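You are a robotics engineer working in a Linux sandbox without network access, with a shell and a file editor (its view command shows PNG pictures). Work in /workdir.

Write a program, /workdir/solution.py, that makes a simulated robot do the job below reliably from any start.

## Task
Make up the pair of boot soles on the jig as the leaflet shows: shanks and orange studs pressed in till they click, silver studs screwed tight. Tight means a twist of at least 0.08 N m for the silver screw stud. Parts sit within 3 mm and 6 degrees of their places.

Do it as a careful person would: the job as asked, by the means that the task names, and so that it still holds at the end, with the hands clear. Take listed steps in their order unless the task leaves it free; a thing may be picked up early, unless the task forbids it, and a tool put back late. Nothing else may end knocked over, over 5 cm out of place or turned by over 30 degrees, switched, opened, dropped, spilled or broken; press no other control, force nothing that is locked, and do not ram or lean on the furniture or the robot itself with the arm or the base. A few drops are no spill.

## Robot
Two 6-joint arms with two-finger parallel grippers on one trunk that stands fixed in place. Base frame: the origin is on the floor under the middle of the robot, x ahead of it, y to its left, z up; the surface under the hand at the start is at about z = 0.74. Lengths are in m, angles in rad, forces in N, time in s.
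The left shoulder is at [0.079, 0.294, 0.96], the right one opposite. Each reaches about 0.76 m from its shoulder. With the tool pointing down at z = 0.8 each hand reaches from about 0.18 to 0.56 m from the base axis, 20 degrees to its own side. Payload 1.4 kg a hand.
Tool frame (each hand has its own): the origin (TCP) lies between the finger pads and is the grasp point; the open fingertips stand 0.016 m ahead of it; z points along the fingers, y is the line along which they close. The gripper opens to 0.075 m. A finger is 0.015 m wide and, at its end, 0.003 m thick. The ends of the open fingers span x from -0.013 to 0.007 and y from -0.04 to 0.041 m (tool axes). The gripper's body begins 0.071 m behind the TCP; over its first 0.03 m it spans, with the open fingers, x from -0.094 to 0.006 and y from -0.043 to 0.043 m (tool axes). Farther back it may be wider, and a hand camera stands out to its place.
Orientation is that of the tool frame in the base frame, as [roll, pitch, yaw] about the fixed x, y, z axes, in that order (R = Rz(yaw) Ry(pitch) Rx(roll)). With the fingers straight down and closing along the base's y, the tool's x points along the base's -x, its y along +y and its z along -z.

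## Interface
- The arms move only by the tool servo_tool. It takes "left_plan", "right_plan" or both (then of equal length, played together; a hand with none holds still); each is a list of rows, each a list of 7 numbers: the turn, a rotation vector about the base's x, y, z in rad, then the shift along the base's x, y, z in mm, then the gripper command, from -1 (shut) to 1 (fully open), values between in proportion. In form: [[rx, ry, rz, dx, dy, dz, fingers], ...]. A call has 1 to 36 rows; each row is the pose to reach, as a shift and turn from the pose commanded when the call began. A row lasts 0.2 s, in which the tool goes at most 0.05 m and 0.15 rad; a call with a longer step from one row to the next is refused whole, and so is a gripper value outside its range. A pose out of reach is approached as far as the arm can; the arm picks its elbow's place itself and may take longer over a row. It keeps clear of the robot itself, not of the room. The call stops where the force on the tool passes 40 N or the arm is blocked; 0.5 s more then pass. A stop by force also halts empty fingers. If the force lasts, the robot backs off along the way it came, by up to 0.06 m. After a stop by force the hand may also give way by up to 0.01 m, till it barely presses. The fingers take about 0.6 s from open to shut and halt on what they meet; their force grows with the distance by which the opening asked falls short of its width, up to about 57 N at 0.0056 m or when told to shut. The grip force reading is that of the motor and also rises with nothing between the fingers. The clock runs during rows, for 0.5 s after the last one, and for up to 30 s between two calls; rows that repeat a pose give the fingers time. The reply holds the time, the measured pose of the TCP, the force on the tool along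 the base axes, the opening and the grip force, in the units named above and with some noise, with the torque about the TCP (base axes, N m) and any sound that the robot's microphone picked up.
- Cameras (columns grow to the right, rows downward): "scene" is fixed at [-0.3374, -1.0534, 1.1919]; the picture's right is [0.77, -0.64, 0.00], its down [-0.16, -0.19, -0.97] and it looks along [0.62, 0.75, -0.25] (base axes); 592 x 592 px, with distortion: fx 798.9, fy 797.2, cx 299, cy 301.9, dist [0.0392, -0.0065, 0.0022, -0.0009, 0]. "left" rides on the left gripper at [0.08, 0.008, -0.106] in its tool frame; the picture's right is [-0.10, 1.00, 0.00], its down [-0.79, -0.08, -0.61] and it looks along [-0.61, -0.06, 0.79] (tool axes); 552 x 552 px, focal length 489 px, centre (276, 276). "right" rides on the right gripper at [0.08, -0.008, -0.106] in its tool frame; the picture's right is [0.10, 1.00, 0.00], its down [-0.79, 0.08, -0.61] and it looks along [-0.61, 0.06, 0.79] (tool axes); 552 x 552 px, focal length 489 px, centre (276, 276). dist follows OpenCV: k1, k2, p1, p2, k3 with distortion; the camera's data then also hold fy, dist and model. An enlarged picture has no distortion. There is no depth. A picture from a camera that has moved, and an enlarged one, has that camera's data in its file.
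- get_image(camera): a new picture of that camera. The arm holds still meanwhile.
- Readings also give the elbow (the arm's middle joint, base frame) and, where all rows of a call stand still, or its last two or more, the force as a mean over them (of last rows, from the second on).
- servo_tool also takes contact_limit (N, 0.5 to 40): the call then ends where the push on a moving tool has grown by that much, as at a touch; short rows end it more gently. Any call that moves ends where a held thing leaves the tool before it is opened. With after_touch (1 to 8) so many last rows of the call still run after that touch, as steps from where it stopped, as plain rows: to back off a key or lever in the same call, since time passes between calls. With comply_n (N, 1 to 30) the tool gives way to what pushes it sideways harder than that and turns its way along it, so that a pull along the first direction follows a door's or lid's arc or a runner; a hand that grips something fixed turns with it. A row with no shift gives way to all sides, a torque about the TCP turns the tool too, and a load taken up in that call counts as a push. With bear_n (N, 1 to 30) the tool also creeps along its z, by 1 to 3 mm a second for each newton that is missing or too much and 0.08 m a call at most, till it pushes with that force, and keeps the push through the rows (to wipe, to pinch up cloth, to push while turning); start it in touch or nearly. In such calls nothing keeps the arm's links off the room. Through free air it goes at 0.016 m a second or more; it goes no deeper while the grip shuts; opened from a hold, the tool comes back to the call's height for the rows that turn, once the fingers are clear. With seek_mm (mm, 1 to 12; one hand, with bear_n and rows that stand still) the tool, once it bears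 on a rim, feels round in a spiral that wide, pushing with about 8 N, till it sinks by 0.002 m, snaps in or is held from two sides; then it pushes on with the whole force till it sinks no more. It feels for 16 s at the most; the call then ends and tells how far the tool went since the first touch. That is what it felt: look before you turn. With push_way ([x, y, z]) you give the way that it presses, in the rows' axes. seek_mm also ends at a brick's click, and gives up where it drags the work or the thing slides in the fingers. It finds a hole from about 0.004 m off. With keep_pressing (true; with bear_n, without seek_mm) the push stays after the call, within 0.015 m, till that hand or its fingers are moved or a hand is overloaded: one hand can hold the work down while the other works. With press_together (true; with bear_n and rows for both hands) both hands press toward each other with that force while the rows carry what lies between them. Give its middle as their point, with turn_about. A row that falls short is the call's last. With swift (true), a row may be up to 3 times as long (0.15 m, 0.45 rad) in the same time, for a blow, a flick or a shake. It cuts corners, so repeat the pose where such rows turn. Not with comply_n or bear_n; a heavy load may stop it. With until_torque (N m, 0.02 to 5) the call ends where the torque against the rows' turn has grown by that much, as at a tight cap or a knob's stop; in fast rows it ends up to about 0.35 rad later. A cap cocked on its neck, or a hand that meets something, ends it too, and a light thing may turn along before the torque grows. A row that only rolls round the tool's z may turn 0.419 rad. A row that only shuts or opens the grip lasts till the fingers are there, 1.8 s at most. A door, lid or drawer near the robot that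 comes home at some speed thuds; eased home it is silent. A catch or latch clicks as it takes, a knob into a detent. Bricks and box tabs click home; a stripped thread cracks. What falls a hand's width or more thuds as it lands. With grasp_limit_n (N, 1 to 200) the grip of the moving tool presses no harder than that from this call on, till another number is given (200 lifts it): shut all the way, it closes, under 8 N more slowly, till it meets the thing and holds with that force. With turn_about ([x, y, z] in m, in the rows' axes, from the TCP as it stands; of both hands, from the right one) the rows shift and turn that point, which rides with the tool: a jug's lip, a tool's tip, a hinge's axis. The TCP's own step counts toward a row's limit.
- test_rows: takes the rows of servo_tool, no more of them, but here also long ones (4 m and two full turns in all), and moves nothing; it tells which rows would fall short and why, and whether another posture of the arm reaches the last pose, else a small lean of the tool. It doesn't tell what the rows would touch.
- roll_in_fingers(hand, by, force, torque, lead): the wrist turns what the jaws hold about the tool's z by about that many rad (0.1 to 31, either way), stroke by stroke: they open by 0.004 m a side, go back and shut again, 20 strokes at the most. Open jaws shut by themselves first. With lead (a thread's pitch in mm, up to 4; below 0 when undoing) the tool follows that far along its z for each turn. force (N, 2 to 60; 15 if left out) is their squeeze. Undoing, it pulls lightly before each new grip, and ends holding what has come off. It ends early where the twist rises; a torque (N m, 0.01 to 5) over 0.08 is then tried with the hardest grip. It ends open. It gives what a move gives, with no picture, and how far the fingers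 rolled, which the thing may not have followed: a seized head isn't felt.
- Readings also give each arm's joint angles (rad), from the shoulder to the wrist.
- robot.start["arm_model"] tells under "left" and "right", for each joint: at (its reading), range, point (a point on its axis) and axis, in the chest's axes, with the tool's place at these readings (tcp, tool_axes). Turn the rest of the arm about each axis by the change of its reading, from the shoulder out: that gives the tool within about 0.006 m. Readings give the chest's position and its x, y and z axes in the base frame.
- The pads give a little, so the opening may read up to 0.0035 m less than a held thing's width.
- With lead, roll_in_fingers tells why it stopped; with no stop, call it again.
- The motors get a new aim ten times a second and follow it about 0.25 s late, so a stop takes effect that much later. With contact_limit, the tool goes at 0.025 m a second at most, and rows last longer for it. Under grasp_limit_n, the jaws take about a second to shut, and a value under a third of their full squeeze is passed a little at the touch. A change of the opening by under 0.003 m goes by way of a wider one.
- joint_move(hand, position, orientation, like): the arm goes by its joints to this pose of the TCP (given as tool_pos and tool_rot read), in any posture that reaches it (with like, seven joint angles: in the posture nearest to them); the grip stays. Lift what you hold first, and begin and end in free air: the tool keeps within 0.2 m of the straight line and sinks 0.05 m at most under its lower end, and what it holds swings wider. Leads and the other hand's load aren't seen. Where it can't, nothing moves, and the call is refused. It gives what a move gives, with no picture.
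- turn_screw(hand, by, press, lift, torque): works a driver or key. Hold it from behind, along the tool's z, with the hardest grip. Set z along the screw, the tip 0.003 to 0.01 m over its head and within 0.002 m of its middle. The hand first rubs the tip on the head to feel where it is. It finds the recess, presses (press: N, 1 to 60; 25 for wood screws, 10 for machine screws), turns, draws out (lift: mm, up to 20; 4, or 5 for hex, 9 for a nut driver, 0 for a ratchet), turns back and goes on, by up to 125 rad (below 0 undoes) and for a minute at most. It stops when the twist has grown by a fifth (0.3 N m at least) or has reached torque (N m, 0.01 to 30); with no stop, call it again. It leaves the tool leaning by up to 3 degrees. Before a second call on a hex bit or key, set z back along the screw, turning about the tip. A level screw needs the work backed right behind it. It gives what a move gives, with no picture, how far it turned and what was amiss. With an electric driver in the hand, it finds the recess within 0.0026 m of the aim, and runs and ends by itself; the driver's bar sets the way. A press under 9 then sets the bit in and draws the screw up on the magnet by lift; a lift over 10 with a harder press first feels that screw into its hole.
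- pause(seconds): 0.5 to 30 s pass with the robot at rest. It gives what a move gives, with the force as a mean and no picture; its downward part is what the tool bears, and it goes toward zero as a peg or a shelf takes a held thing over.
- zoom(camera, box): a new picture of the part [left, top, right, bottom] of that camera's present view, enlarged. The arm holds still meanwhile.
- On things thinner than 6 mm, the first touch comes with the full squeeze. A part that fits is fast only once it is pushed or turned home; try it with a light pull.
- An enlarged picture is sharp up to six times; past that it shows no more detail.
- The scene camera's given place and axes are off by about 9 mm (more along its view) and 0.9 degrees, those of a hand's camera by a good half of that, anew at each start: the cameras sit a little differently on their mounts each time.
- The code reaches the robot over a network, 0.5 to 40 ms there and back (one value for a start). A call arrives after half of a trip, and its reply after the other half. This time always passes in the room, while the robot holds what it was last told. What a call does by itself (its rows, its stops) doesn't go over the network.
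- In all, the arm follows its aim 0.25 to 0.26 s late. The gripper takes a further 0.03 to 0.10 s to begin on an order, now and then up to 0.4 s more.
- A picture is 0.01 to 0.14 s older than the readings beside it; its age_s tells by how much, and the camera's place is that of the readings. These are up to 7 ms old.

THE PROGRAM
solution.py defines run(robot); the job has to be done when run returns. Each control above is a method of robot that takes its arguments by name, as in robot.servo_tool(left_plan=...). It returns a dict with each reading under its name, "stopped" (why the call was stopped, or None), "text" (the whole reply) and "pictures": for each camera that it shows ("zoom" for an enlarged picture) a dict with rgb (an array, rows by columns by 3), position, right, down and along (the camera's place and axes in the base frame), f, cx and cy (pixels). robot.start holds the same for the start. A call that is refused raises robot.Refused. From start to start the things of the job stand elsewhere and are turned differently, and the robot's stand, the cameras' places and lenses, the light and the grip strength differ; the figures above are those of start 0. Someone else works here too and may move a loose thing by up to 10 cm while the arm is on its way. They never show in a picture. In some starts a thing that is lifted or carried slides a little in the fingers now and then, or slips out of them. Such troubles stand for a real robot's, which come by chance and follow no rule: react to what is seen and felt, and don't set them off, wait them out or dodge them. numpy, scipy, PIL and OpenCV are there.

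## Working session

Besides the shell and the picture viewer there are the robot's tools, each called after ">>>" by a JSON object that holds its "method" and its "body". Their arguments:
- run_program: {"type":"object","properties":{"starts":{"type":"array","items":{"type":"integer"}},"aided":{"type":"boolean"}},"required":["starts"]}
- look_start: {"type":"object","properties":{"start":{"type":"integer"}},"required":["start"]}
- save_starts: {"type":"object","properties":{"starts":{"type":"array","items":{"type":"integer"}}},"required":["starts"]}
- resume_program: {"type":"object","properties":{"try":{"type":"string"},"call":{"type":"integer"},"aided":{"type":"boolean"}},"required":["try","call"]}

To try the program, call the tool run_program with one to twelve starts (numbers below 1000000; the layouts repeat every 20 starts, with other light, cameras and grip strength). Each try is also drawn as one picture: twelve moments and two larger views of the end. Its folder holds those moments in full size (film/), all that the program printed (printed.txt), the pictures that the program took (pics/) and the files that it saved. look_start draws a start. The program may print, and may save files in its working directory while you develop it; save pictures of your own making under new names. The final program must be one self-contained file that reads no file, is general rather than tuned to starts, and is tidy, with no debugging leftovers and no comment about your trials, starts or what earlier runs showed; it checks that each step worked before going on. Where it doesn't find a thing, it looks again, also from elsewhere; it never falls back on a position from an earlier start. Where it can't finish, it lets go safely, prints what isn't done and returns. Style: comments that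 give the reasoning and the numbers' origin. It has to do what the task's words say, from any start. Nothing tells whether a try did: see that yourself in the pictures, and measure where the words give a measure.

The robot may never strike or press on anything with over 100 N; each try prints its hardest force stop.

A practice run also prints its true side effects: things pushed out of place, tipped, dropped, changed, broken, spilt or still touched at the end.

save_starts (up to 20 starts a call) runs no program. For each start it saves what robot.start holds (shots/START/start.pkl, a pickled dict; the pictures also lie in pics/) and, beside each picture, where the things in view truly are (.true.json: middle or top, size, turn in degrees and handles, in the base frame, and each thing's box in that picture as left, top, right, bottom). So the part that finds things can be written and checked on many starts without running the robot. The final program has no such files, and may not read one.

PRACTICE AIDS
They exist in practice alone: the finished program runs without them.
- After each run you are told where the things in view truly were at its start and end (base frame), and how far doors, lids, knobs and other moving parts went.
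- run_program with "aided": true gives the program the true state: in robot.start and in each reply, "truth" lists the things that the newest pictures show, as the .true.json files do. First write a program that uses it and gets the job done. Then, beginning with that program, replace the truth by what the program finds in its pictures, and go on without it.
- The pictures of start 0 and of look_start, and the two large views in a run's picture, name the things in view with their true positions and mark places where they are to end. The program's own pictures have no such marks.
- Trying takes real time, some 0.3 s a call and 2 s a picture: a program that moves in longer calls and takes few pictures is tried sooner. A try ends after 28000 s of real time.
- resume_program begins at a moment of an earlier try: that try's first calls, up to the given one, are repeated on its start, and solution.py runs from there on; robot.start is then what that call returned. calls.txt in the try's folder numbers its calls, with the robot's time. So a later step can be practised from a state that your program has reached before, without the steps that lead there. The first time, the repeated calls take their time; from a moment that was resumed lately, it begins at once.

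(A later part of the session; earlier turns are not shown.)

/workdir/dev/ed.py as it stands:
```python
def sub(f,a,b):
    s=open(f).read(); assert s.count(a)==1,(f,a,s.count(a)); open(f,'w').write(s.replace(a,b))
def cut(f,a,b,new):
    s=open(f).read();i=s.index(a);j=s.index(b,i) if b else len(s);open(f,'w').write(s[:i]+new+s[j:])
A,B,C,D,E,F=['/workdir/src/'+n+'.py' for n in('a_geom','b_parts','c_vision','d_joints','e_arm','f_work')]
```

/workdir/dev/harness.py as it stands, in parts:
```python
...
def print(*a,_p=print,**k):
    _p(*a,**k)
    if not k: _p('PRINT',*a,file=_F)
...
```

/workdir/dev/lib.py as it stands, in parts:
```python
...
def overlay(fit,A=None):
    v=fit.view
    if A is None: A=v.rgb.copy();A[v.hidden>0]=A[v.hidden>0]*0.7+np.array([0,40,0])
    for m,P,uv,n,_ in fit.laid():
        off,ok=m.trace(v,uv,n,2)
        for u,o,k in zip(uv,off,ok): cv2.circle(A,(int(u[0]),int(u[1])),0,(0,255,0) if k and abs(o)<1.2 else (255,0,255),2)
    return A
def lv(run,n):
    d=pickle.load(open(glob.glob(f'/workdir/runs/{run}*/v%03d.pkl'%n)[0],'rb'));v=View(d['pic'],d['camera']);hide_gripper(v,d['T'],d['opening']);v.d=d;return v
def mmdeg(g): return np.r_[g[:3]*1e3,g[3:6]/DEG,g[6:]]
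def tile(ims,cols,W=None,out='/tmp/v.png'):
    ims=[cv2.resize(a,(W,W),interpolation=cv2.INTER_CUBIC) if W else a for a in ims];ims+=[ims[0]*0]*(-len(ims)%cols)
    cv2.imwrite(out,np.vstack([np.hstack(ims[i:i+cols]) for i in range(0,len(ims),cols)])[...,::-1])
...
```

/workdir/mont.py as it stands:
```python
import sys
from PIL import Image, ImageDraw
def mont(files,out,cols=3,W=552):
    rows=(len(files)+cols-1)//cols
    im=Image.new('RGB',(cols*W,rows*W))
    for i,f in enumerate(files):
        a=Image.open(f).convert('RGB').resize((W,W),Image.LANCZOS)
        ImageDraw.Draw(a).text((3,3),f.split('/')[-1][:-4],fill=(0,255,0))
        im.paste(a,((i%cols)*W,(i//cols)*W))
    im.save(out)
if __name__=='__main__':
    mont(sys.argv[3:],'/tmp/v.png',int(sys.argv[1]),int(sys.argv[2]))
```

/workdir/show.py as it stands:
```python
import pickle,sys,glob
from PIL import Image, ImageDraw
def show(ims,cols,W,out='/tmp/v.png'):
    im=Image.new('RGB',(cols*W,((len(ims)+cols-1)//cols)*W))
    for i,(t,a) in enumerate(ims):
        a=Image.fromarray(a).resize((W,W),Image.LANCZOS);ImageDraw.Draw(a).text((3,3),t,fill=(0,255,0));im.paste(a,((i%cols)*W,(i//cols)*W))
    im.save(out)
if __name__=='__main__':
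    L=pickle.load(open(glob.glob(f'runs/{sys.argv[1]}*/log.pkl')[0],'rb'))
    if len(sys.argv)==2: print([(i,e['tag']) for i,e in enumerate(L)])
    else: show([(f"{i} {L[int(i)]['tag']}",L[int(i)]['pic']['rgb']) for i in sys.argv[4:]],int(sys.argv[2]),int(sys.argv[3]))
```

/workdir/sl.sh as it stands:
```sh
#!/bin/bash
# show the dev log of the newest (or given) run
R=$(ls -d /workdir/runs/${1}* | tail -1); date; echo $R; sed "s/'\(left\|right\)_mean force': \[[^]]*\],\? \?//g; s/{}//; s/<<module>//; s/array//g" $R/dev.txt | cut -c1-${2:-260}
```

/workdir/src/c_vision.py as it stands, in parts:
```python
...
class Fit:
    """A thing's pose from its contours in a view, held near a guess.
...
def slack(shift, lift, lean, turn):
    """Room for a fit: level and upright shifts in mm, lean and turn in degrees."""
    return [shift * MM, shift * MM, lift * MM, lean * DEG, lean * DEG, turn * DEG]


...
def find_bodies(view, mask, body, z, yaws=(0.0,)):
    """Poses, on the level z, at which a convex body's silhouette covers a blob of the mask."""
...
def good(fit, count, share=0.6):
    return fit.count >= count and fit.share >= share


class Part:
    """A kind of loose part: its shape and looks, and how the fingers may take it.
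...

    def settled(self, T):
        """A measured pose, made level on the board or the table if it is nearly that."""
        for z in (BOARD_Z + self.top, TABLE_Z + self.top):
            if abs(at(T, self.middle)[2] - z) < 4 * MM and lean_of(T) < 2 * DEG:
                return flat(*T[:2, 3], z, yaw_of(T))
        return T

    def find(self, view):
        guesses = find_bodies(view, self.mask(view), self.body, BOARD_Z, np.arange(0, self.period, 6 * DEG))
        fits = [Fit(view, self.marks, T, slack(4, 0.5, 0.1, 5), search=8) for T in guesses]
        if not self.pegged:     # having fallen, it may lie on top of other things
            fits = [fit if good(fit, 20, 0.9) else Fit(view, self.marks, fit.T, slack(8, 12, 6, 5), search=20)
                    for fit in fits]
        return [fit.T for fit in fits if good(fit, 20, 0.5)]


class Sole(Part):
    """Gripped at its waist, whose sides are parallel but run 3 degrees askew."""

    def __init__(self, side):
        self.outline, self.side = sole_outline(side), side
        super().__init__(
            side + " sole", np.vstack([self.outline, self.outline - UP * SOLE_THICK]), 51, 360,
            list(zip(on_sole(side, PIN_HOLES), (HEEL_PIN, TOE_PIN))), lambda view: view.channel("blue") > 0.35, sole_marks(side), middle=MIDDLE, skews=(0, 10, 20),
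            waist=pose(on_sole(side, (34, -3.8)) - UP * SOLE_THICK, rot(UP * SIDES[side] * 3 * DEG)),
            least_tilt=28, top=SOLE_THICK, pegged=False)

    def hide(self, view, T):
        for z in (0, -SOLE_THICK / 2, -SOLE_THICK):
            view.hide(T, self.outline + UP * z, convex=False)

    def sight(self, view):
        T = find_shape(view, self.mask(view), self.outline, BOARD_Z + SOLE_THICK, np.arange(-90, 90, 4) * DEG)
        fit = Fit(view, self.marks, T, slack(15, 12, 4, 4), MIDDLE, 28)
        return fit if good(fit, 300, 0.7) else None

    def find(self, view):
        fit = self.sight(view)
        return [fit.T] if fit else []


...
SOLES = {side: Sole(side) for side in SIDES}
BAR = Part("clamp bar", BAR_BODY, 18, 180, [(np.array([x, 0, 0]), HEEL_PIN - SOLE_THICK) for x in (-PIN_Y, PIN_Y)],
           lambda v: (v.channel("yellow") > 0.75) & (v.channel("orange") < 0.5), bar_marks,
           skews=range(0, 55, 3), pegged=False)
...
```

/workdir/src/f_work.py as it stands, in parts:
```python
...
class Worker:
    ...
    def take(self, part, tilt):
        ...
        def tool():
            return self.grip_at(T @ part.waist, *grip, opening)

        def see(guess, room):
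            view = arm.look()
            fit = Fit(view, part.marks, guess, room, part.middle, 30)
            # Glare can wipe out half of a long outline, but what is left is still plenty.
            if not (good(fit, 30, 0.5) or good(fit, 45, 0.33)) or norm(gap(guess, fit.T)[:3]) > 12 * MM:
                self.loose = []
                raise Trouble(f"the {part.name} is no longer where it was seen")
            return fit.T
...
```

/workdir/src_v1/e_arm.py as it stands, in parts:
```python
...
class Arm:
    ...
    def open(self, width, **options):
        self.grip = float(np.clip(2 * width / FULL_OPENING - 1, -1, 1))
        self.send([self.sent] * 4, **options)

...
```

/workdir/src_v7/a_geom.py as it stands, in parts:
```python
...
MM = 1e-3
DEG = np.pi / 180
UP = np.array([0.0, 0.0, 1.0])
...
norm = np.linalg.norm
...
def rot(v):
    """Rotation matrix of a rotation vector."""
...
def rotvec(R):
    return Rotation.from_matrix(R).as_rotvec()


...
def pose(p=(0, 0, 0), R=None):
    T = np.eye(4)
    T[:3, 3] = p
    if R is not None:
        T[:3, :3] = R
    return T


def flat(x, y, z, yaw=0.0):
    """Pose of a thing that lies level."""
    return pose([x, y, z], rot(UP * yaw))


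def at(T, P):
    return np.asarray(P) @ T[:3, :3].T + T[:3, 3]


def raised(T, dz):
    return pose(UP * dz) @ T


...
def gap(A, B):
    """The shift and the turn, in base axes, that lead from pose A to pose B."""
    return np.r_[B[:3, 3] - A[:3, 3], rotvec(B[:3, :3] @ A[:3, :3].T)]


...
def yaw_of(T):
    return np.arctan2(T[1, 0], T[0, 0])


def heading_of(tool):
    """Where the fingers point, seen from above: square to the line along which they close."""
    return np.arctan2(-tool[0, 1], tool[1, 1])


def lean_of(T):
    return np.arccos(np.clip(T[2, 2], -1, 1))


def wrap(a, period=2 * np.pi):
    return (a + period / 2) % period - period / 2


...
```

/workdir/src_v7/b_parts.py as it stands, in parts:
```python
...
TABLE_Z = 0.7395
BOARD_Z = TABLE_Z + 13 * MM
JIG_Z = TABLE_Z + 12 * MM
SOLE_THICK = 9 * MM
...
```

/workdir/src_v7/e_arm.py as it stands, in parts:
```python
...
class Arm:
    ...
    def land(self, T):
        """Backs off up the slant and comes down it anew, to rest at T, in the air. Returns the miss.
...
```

```bash
cd /workdir; ./sl.sh 031_start42 210 | awk '/===== 2/,/===== 4/' | grep "fit find\|fit <listcomp>\|fit see \|PRINT\|=====\| pic .*search\|jaws<take" | sed 's/doubt \[[^]]*\]//' | cut -c1-170 | awk '!/fit (find|<listcomp>)/ || $6>100 || /share 0.[0-4]/' | head -70
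```

```text
===== 2 left left sole 08:52:06
   fit see share 0.99 n 451 x [-1.9 0.4 -0.1 0.0 -0.0 0.1 -0.0 0.4 0.6 -0.3]  T [493.6 372.9 761.4] [0.0 -0.0 5.2]
   fit see share 0.95 n 456 x [0.0 0.5 0.2 -0.1 -0.1 0.0 -0.0 0.3 0.7 -0.3]  T [493.6 373.4 761.5] [-0.1 -0.1 5.2]
#57 t=117.9  left jaws<take<once  (3, ([0.0, 0.0, 0.0])) -> [531.7 377.0 773.3] F [-0.8, -0.5, 0.5] M [-0.03, 0.04, -0.04] w 0.0504 51.1   2.9s
#74 pic 29 right ['search', 'locate'] 1.8s
   fit find share 1.00 n 207 x [-1.2 -0.7 -0.1 -0.0 0.0 1.3 -0.5 0.1]  T [656.2 -326.3 752.4] [-0.0 -0.0 91.3]
   fit find share 0.87 n 111 x [-0.6 0.3 -0.0 -0.0 -0.0 -4.8 -0.2 -0.1 -0.0 0.2]  T [455.7 -345.2 752.5] [-0.0 -0.0 1.2]
===== 3 right clamp bar 08:53:17
   fit see share 0.00 n 0 x [0.0 0.0 0.0 0.0 0.0 0.0 0.0 0.0]  T [656.2 -326.3 752.5] [0.0 0.0 -88.7]
PRINT Trying again: the clamp bar is no longer where it was seen.
#79 pic 31 right ['search', 'locate'] 1.0s
   fit find share 0.68 n 116 x [0.9 -0.6 -0.0 0.0 0.0 -1.6 -0.4 -0.0]  T [625.1 -352.2 752.5] [-0.0 0.0 88.4]
   fit find share 1.00 n 149 x [-15.2 -4.6 -4.3 -2.9 0.8 -0.7 -0.3 0.1]  T [629.3 -367.5 748.2] [-2.9 -1.6 87.7]
   fit find share 0.83 n 106 x [-0.3 0.2 -0.0 -0.0 -0.0 0.5 -0.2 0.1 -0.0 0.1]  T [455.8 -345.0 752.5] [-0.0 -0.0 0.5]
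   fit see share 0.97 n 265 x [0.9 -1.5 4.1 0.0 0.1 0.1 -0.5 -0.2]  T [627.5 -368.3 752.3] [1.7 -2.9 -92.2]
   fit see share 0.97 n 252 x [0.4 0.2 0.1 -0.1 0.1 -0.0 -0.5 0.0]  T [627.7 -368.7 752.3] [1.7 -2.8 -92.2]
#85 t=176.0  right jaws<take<once  (3, ([0.0, 0.0, 0.0])) -> [631.9 -359.6 769.8] F [-3.5, -0.6, 0.2] M [-0.02, -0.06, 0.05] w 0.0172 51.6   3.3s
PRINT TEST: let go at [575.6 -173.3 818.2]
PRINT Trying again: the right arm was stopped: the held thing left the tool.
#91 pic 34 right ['search', 'locate'] 1.0s
   fit find share 0.47 n 38 x [-2.9 1.4 0.0 0.0 0.0 -2.0 -0.6 0.0 0.0]  T [557.1 -336.9 752.5] [-0.0 0.0 124.0]
   fit find share 0.80 n 103 x [-0.6 0.2 -0.0 -0.0 -0.0 0.4 -0.2 0.0 -0.0 0.1]  T [455.5 -345.0 752.5] [-0.0 -0.0 0.4]
   fit find share 0.83 n 105 x [-0.0 0.3 0.1 0.0 0.0 1.2 0.0 0.2 -0.1 0.2]  T [454.5 -295.0 752.6] [0.0 0.0 1.2]
#93 pic 35 right ['search', 'locate'] 1.7s
#95 pic 36 right ['search', 'locate'] 1.1s
#97 pic 37 right ['search', 'locate'] 1.3s
   fit find share 0.97 n 197 x [3.7 0.3 -0.0 0.0 -0.0 -1.5 -0.9 0.2]  T [559.6 -183.4 752.5] [0.0 -0.0 16.5]
   fit find share 0.46 n 50 x [-2.0 1.5 -0.0 -0.0 0.0 -4.3 -0.5 0.0 0.0]  T [558.4 -336.6 752.5] [-0.0 -0.0 121.7]
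   fit find share 0.00 n 0 x [0.0 0.0 0.0 0.0 0.0 0.0 0.0 0.0 0.0 0.0]  T [543.7 -422.3 752.5] [0.0 0.0 30.0]
   fit find share 0.33 n 27 x [3.7 2.0 0.1 -0.0 0.0 0.9 0.1 -0.1 -0.0 -0.0]  T [669.9 -108.6 752.6] [-0.0 -0.0 18.9]
   fit see share 0.53 n 142 x [2.1 2.5 -1.2 -0.0 -0.1 0.3 -1.4 1.0]  T [560.9 -180.4 751.3] [0.0 -0.1 16.8]
   fit see share 0.44 n 121 x [0.9 0.6 -1.9 -0.0 -0.1 -0.1 -1.6 1.1]  T [561.6 -179.6 749.4] [-0.0 -0.2 16.7]
   fit see share 0.32 n 97 x [-1.2 0.1 -0.2 0.0 0.2 -0.1 -1.6 1.2]  T [560.5 -179.9 749.3] [-0.0 -0.0 16.6]
PRINT Trying again: the clamp bar is no longer where it was seen.
#106 pic 41 right ['search', 'locate'] 1.2s
   fit find share 0.48 n 39 x [-3.1 1.5 -0.0 0.0 0.0 -2.2 -0.7 0.0 0.0]  T [556.8 -337.7 752.5] [-0.0 0.0 123.8]
   fit find share 0.84 n 107 x [-0.3 0.2 -0.0 0.0 -0.0 -0.1 -0.2 -0.0 -0.1 0.2]  T [455.3 -345.7 752.5] [0.0 -0.0 -0.1]
   fit find share 0.82 n 103 x [-0.1 0.2 0.0 0.0 0.0 -3.6 -0.1 0.2 -0.1 0.2]  T [454.3 -295.6 752.5] [0.0 0.0 2.4]
   fit find share 0.33 n 13 x [3.6 0.4 0.1 -0.0 -0.0 0.3 -0.0 -0.0 0.0 0.0]  T [604.1 -114.5 752.6] [-0.0 -0.0 54.3]
#108 pic 42 right ['search', 'locate'] 1.5s
   fit find share 0.48 n 15 x [1.2 0.3 0.0 -0.0 -0.0 0.2 -0.1 0.0]  T [545.6 -271.7 752.5] [-0.0 -0.0 0.2]
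#110 pic 43 right ['search', 'locate'] 1.2s
#112 pic 44 right ['search', 'locate'] 1.1s
   fit find share 0.96 n 200 x [4.1 0.3 -0.0 0.0 -0.0 -1.4 -0.9 0.2]  T [559.5 -183.1 752.5] [0.0 -0.0 16.6]
   fit find share 0.45 n 49 x [-2.5 1.3 -0.0 -0.0 0.0 1.7 -0.4 0.0 0.0]  T [558.2 -336.3 752.5] [-0.0 0.0 121.7]
   fit find share 0.00 n 0 x [0.0 0.0 0.0 0.0 0.0 0.0 0.0 0.0 0.0 0.0]  T [541.2 -419.2 752.5] [0.0 0.0 18.0]
   fit find share 0.35 n 28 x [2.8 2.6 0.1 -0.0 0.0 -0.7 0.1 -0.1 -0.0 -0.0]  T [668.7 -107.8 752.6] [-0.0 0.0 17.3]
   fit see share 0.55 n 149 x [2.0 2.0 -0.8 -0.0 -0.1 0.3 -1.5 1.1]  T [560.8 -180.6 751.7] [0.0 -0.1 16.9]
   fit see share 0.36 n 99 x [0.9 0.8 -2.0 0.0 -0.0 -0.3 -1.7 1.3]  T [561.4 -179.6 749.8] [0.1 -0.2 16.5]
   fit see share 0.35 n 106 x [-0.3 -0.0 -0.1 0.0 0.1 0.0 -1.4 1.2]  T [561.1 -179.7 748.6] [0.1 -0.1 16.6]
#120 t=232.1  right jaws<take<once  (3, ([0.0, 0.0, 0.0])) -> [558.1 -174.9 768.0] F [-0.7, 0.0, -0.4] M [0.0, -0.02, 0.0] w 0.0001 39.2   1.0s
#121 t=233.5  right jaws<take<once  (3, ([0.0, 0.0, 0.0])) -> [558.5 -174.9 767.9] F [-1.0, 0.0, -0.1] M [0.03, 0.0, -0.01] w 0.0362 0.0   1.2s
PRINT Trying again: the fingers closed to 0 mm on the clamp bar.
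#124 pic 48 right ['search', 'locate'] 1.0s
   fit find share 0.45 n 36 x [-3.1 1.6 -0.0 0.0 0.0 -2.0 -0.7 0.0 0.0]  T [557.1 -338.0 752.5] [-0.0 0.0 124.0]
   fit find share 0.86 n 110 x [-0.3 0.4 -0.0 -0.0 0.0 -4.4 -0.1 -0.0 -0.0 0.1]  T [455.6 -345.7 752.5] [-0.0 0.0 1.6]
   fit find share 0.85 n 108 x [-0.1 0.3 0.0 0.0 0.0 1.4 -0.1 0.2 -0.2 0.2]  T [454.6 -295.7 752.5] [0.0 0.0 1.4]
#126 pic 49 right ['search', 'locate'] 1.6s
#128 pic 50 right ['search', 'locate'] 1.2s
#130 pic 51 right ['search', 'locate'] 1.0s
   fit find share 0.97 n 197 x [3.9 0.3 -0.0 0.0 -0.0 -1.5 -0.9 0.2]  T [559.6 -183.1 752.5] [0.0 -0.0 16.5]
   fit find share 0.44 n 48 x [-2.1 1.5 0.0 -0.0 0.0 -4.3 -0.5 0.0 0.0]  T [558.3 -336.4 752.5] [-0.0 0.0 121.7]
   fit find share 0.00 n 0 x [0.0 0.0 0.0 0.0 0.0 0.0 0.0 0.0 0.0 0.0]  T [541.3 -419.0 752.5] [0.0 0.0 6.0]
   fit find share 0.34 n 27 x [5.3 2.5 0.1 -0.0 0.0 -0.7 0.1 -0.1 -0.0 0.0]  T [672.6 -107.8 752.6] [-0.0 0.0 17.3]
   fit see share 0.71 n 177 x [-4.6 2.5 -4.1 0.0 0.1 0.2 -0.7 0.5]  T [554.5 -182.0 748.4] [0.0 0.1 16.7]
   fit see share 0.57 n 157 x [-0.8 0.6 -2.0 0.0 -0.1 -0.3 -1.1 0.4]  T [553.5 -181.6 746.4] [0.1 0.0 16.4]
   fit see share 0.51 n 152 x [2.2 -0.1 -0.0 0.0 -0.1 -0.2 -1.0 0.4]  T [555.6 -181.1 745.1] [0.1 -0.1 16.2]
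#138 t=259.7  right jaws<take<once  (3, ([0.0, 0.0, 0.0])) -> [553.1 -176.5 765.2] F [-1.6, -0.8, 0.0] M [0.06, 0.06, 0.06] w 0.0172 50.9   1.6s
PRINT Trying again: the right arm was stopped: stopped in row 14 (right hand): the held thing left the tool; the commanded pose is now the measured one.
#141 pic 55 right ['search', 'locate'] 1.5s
```

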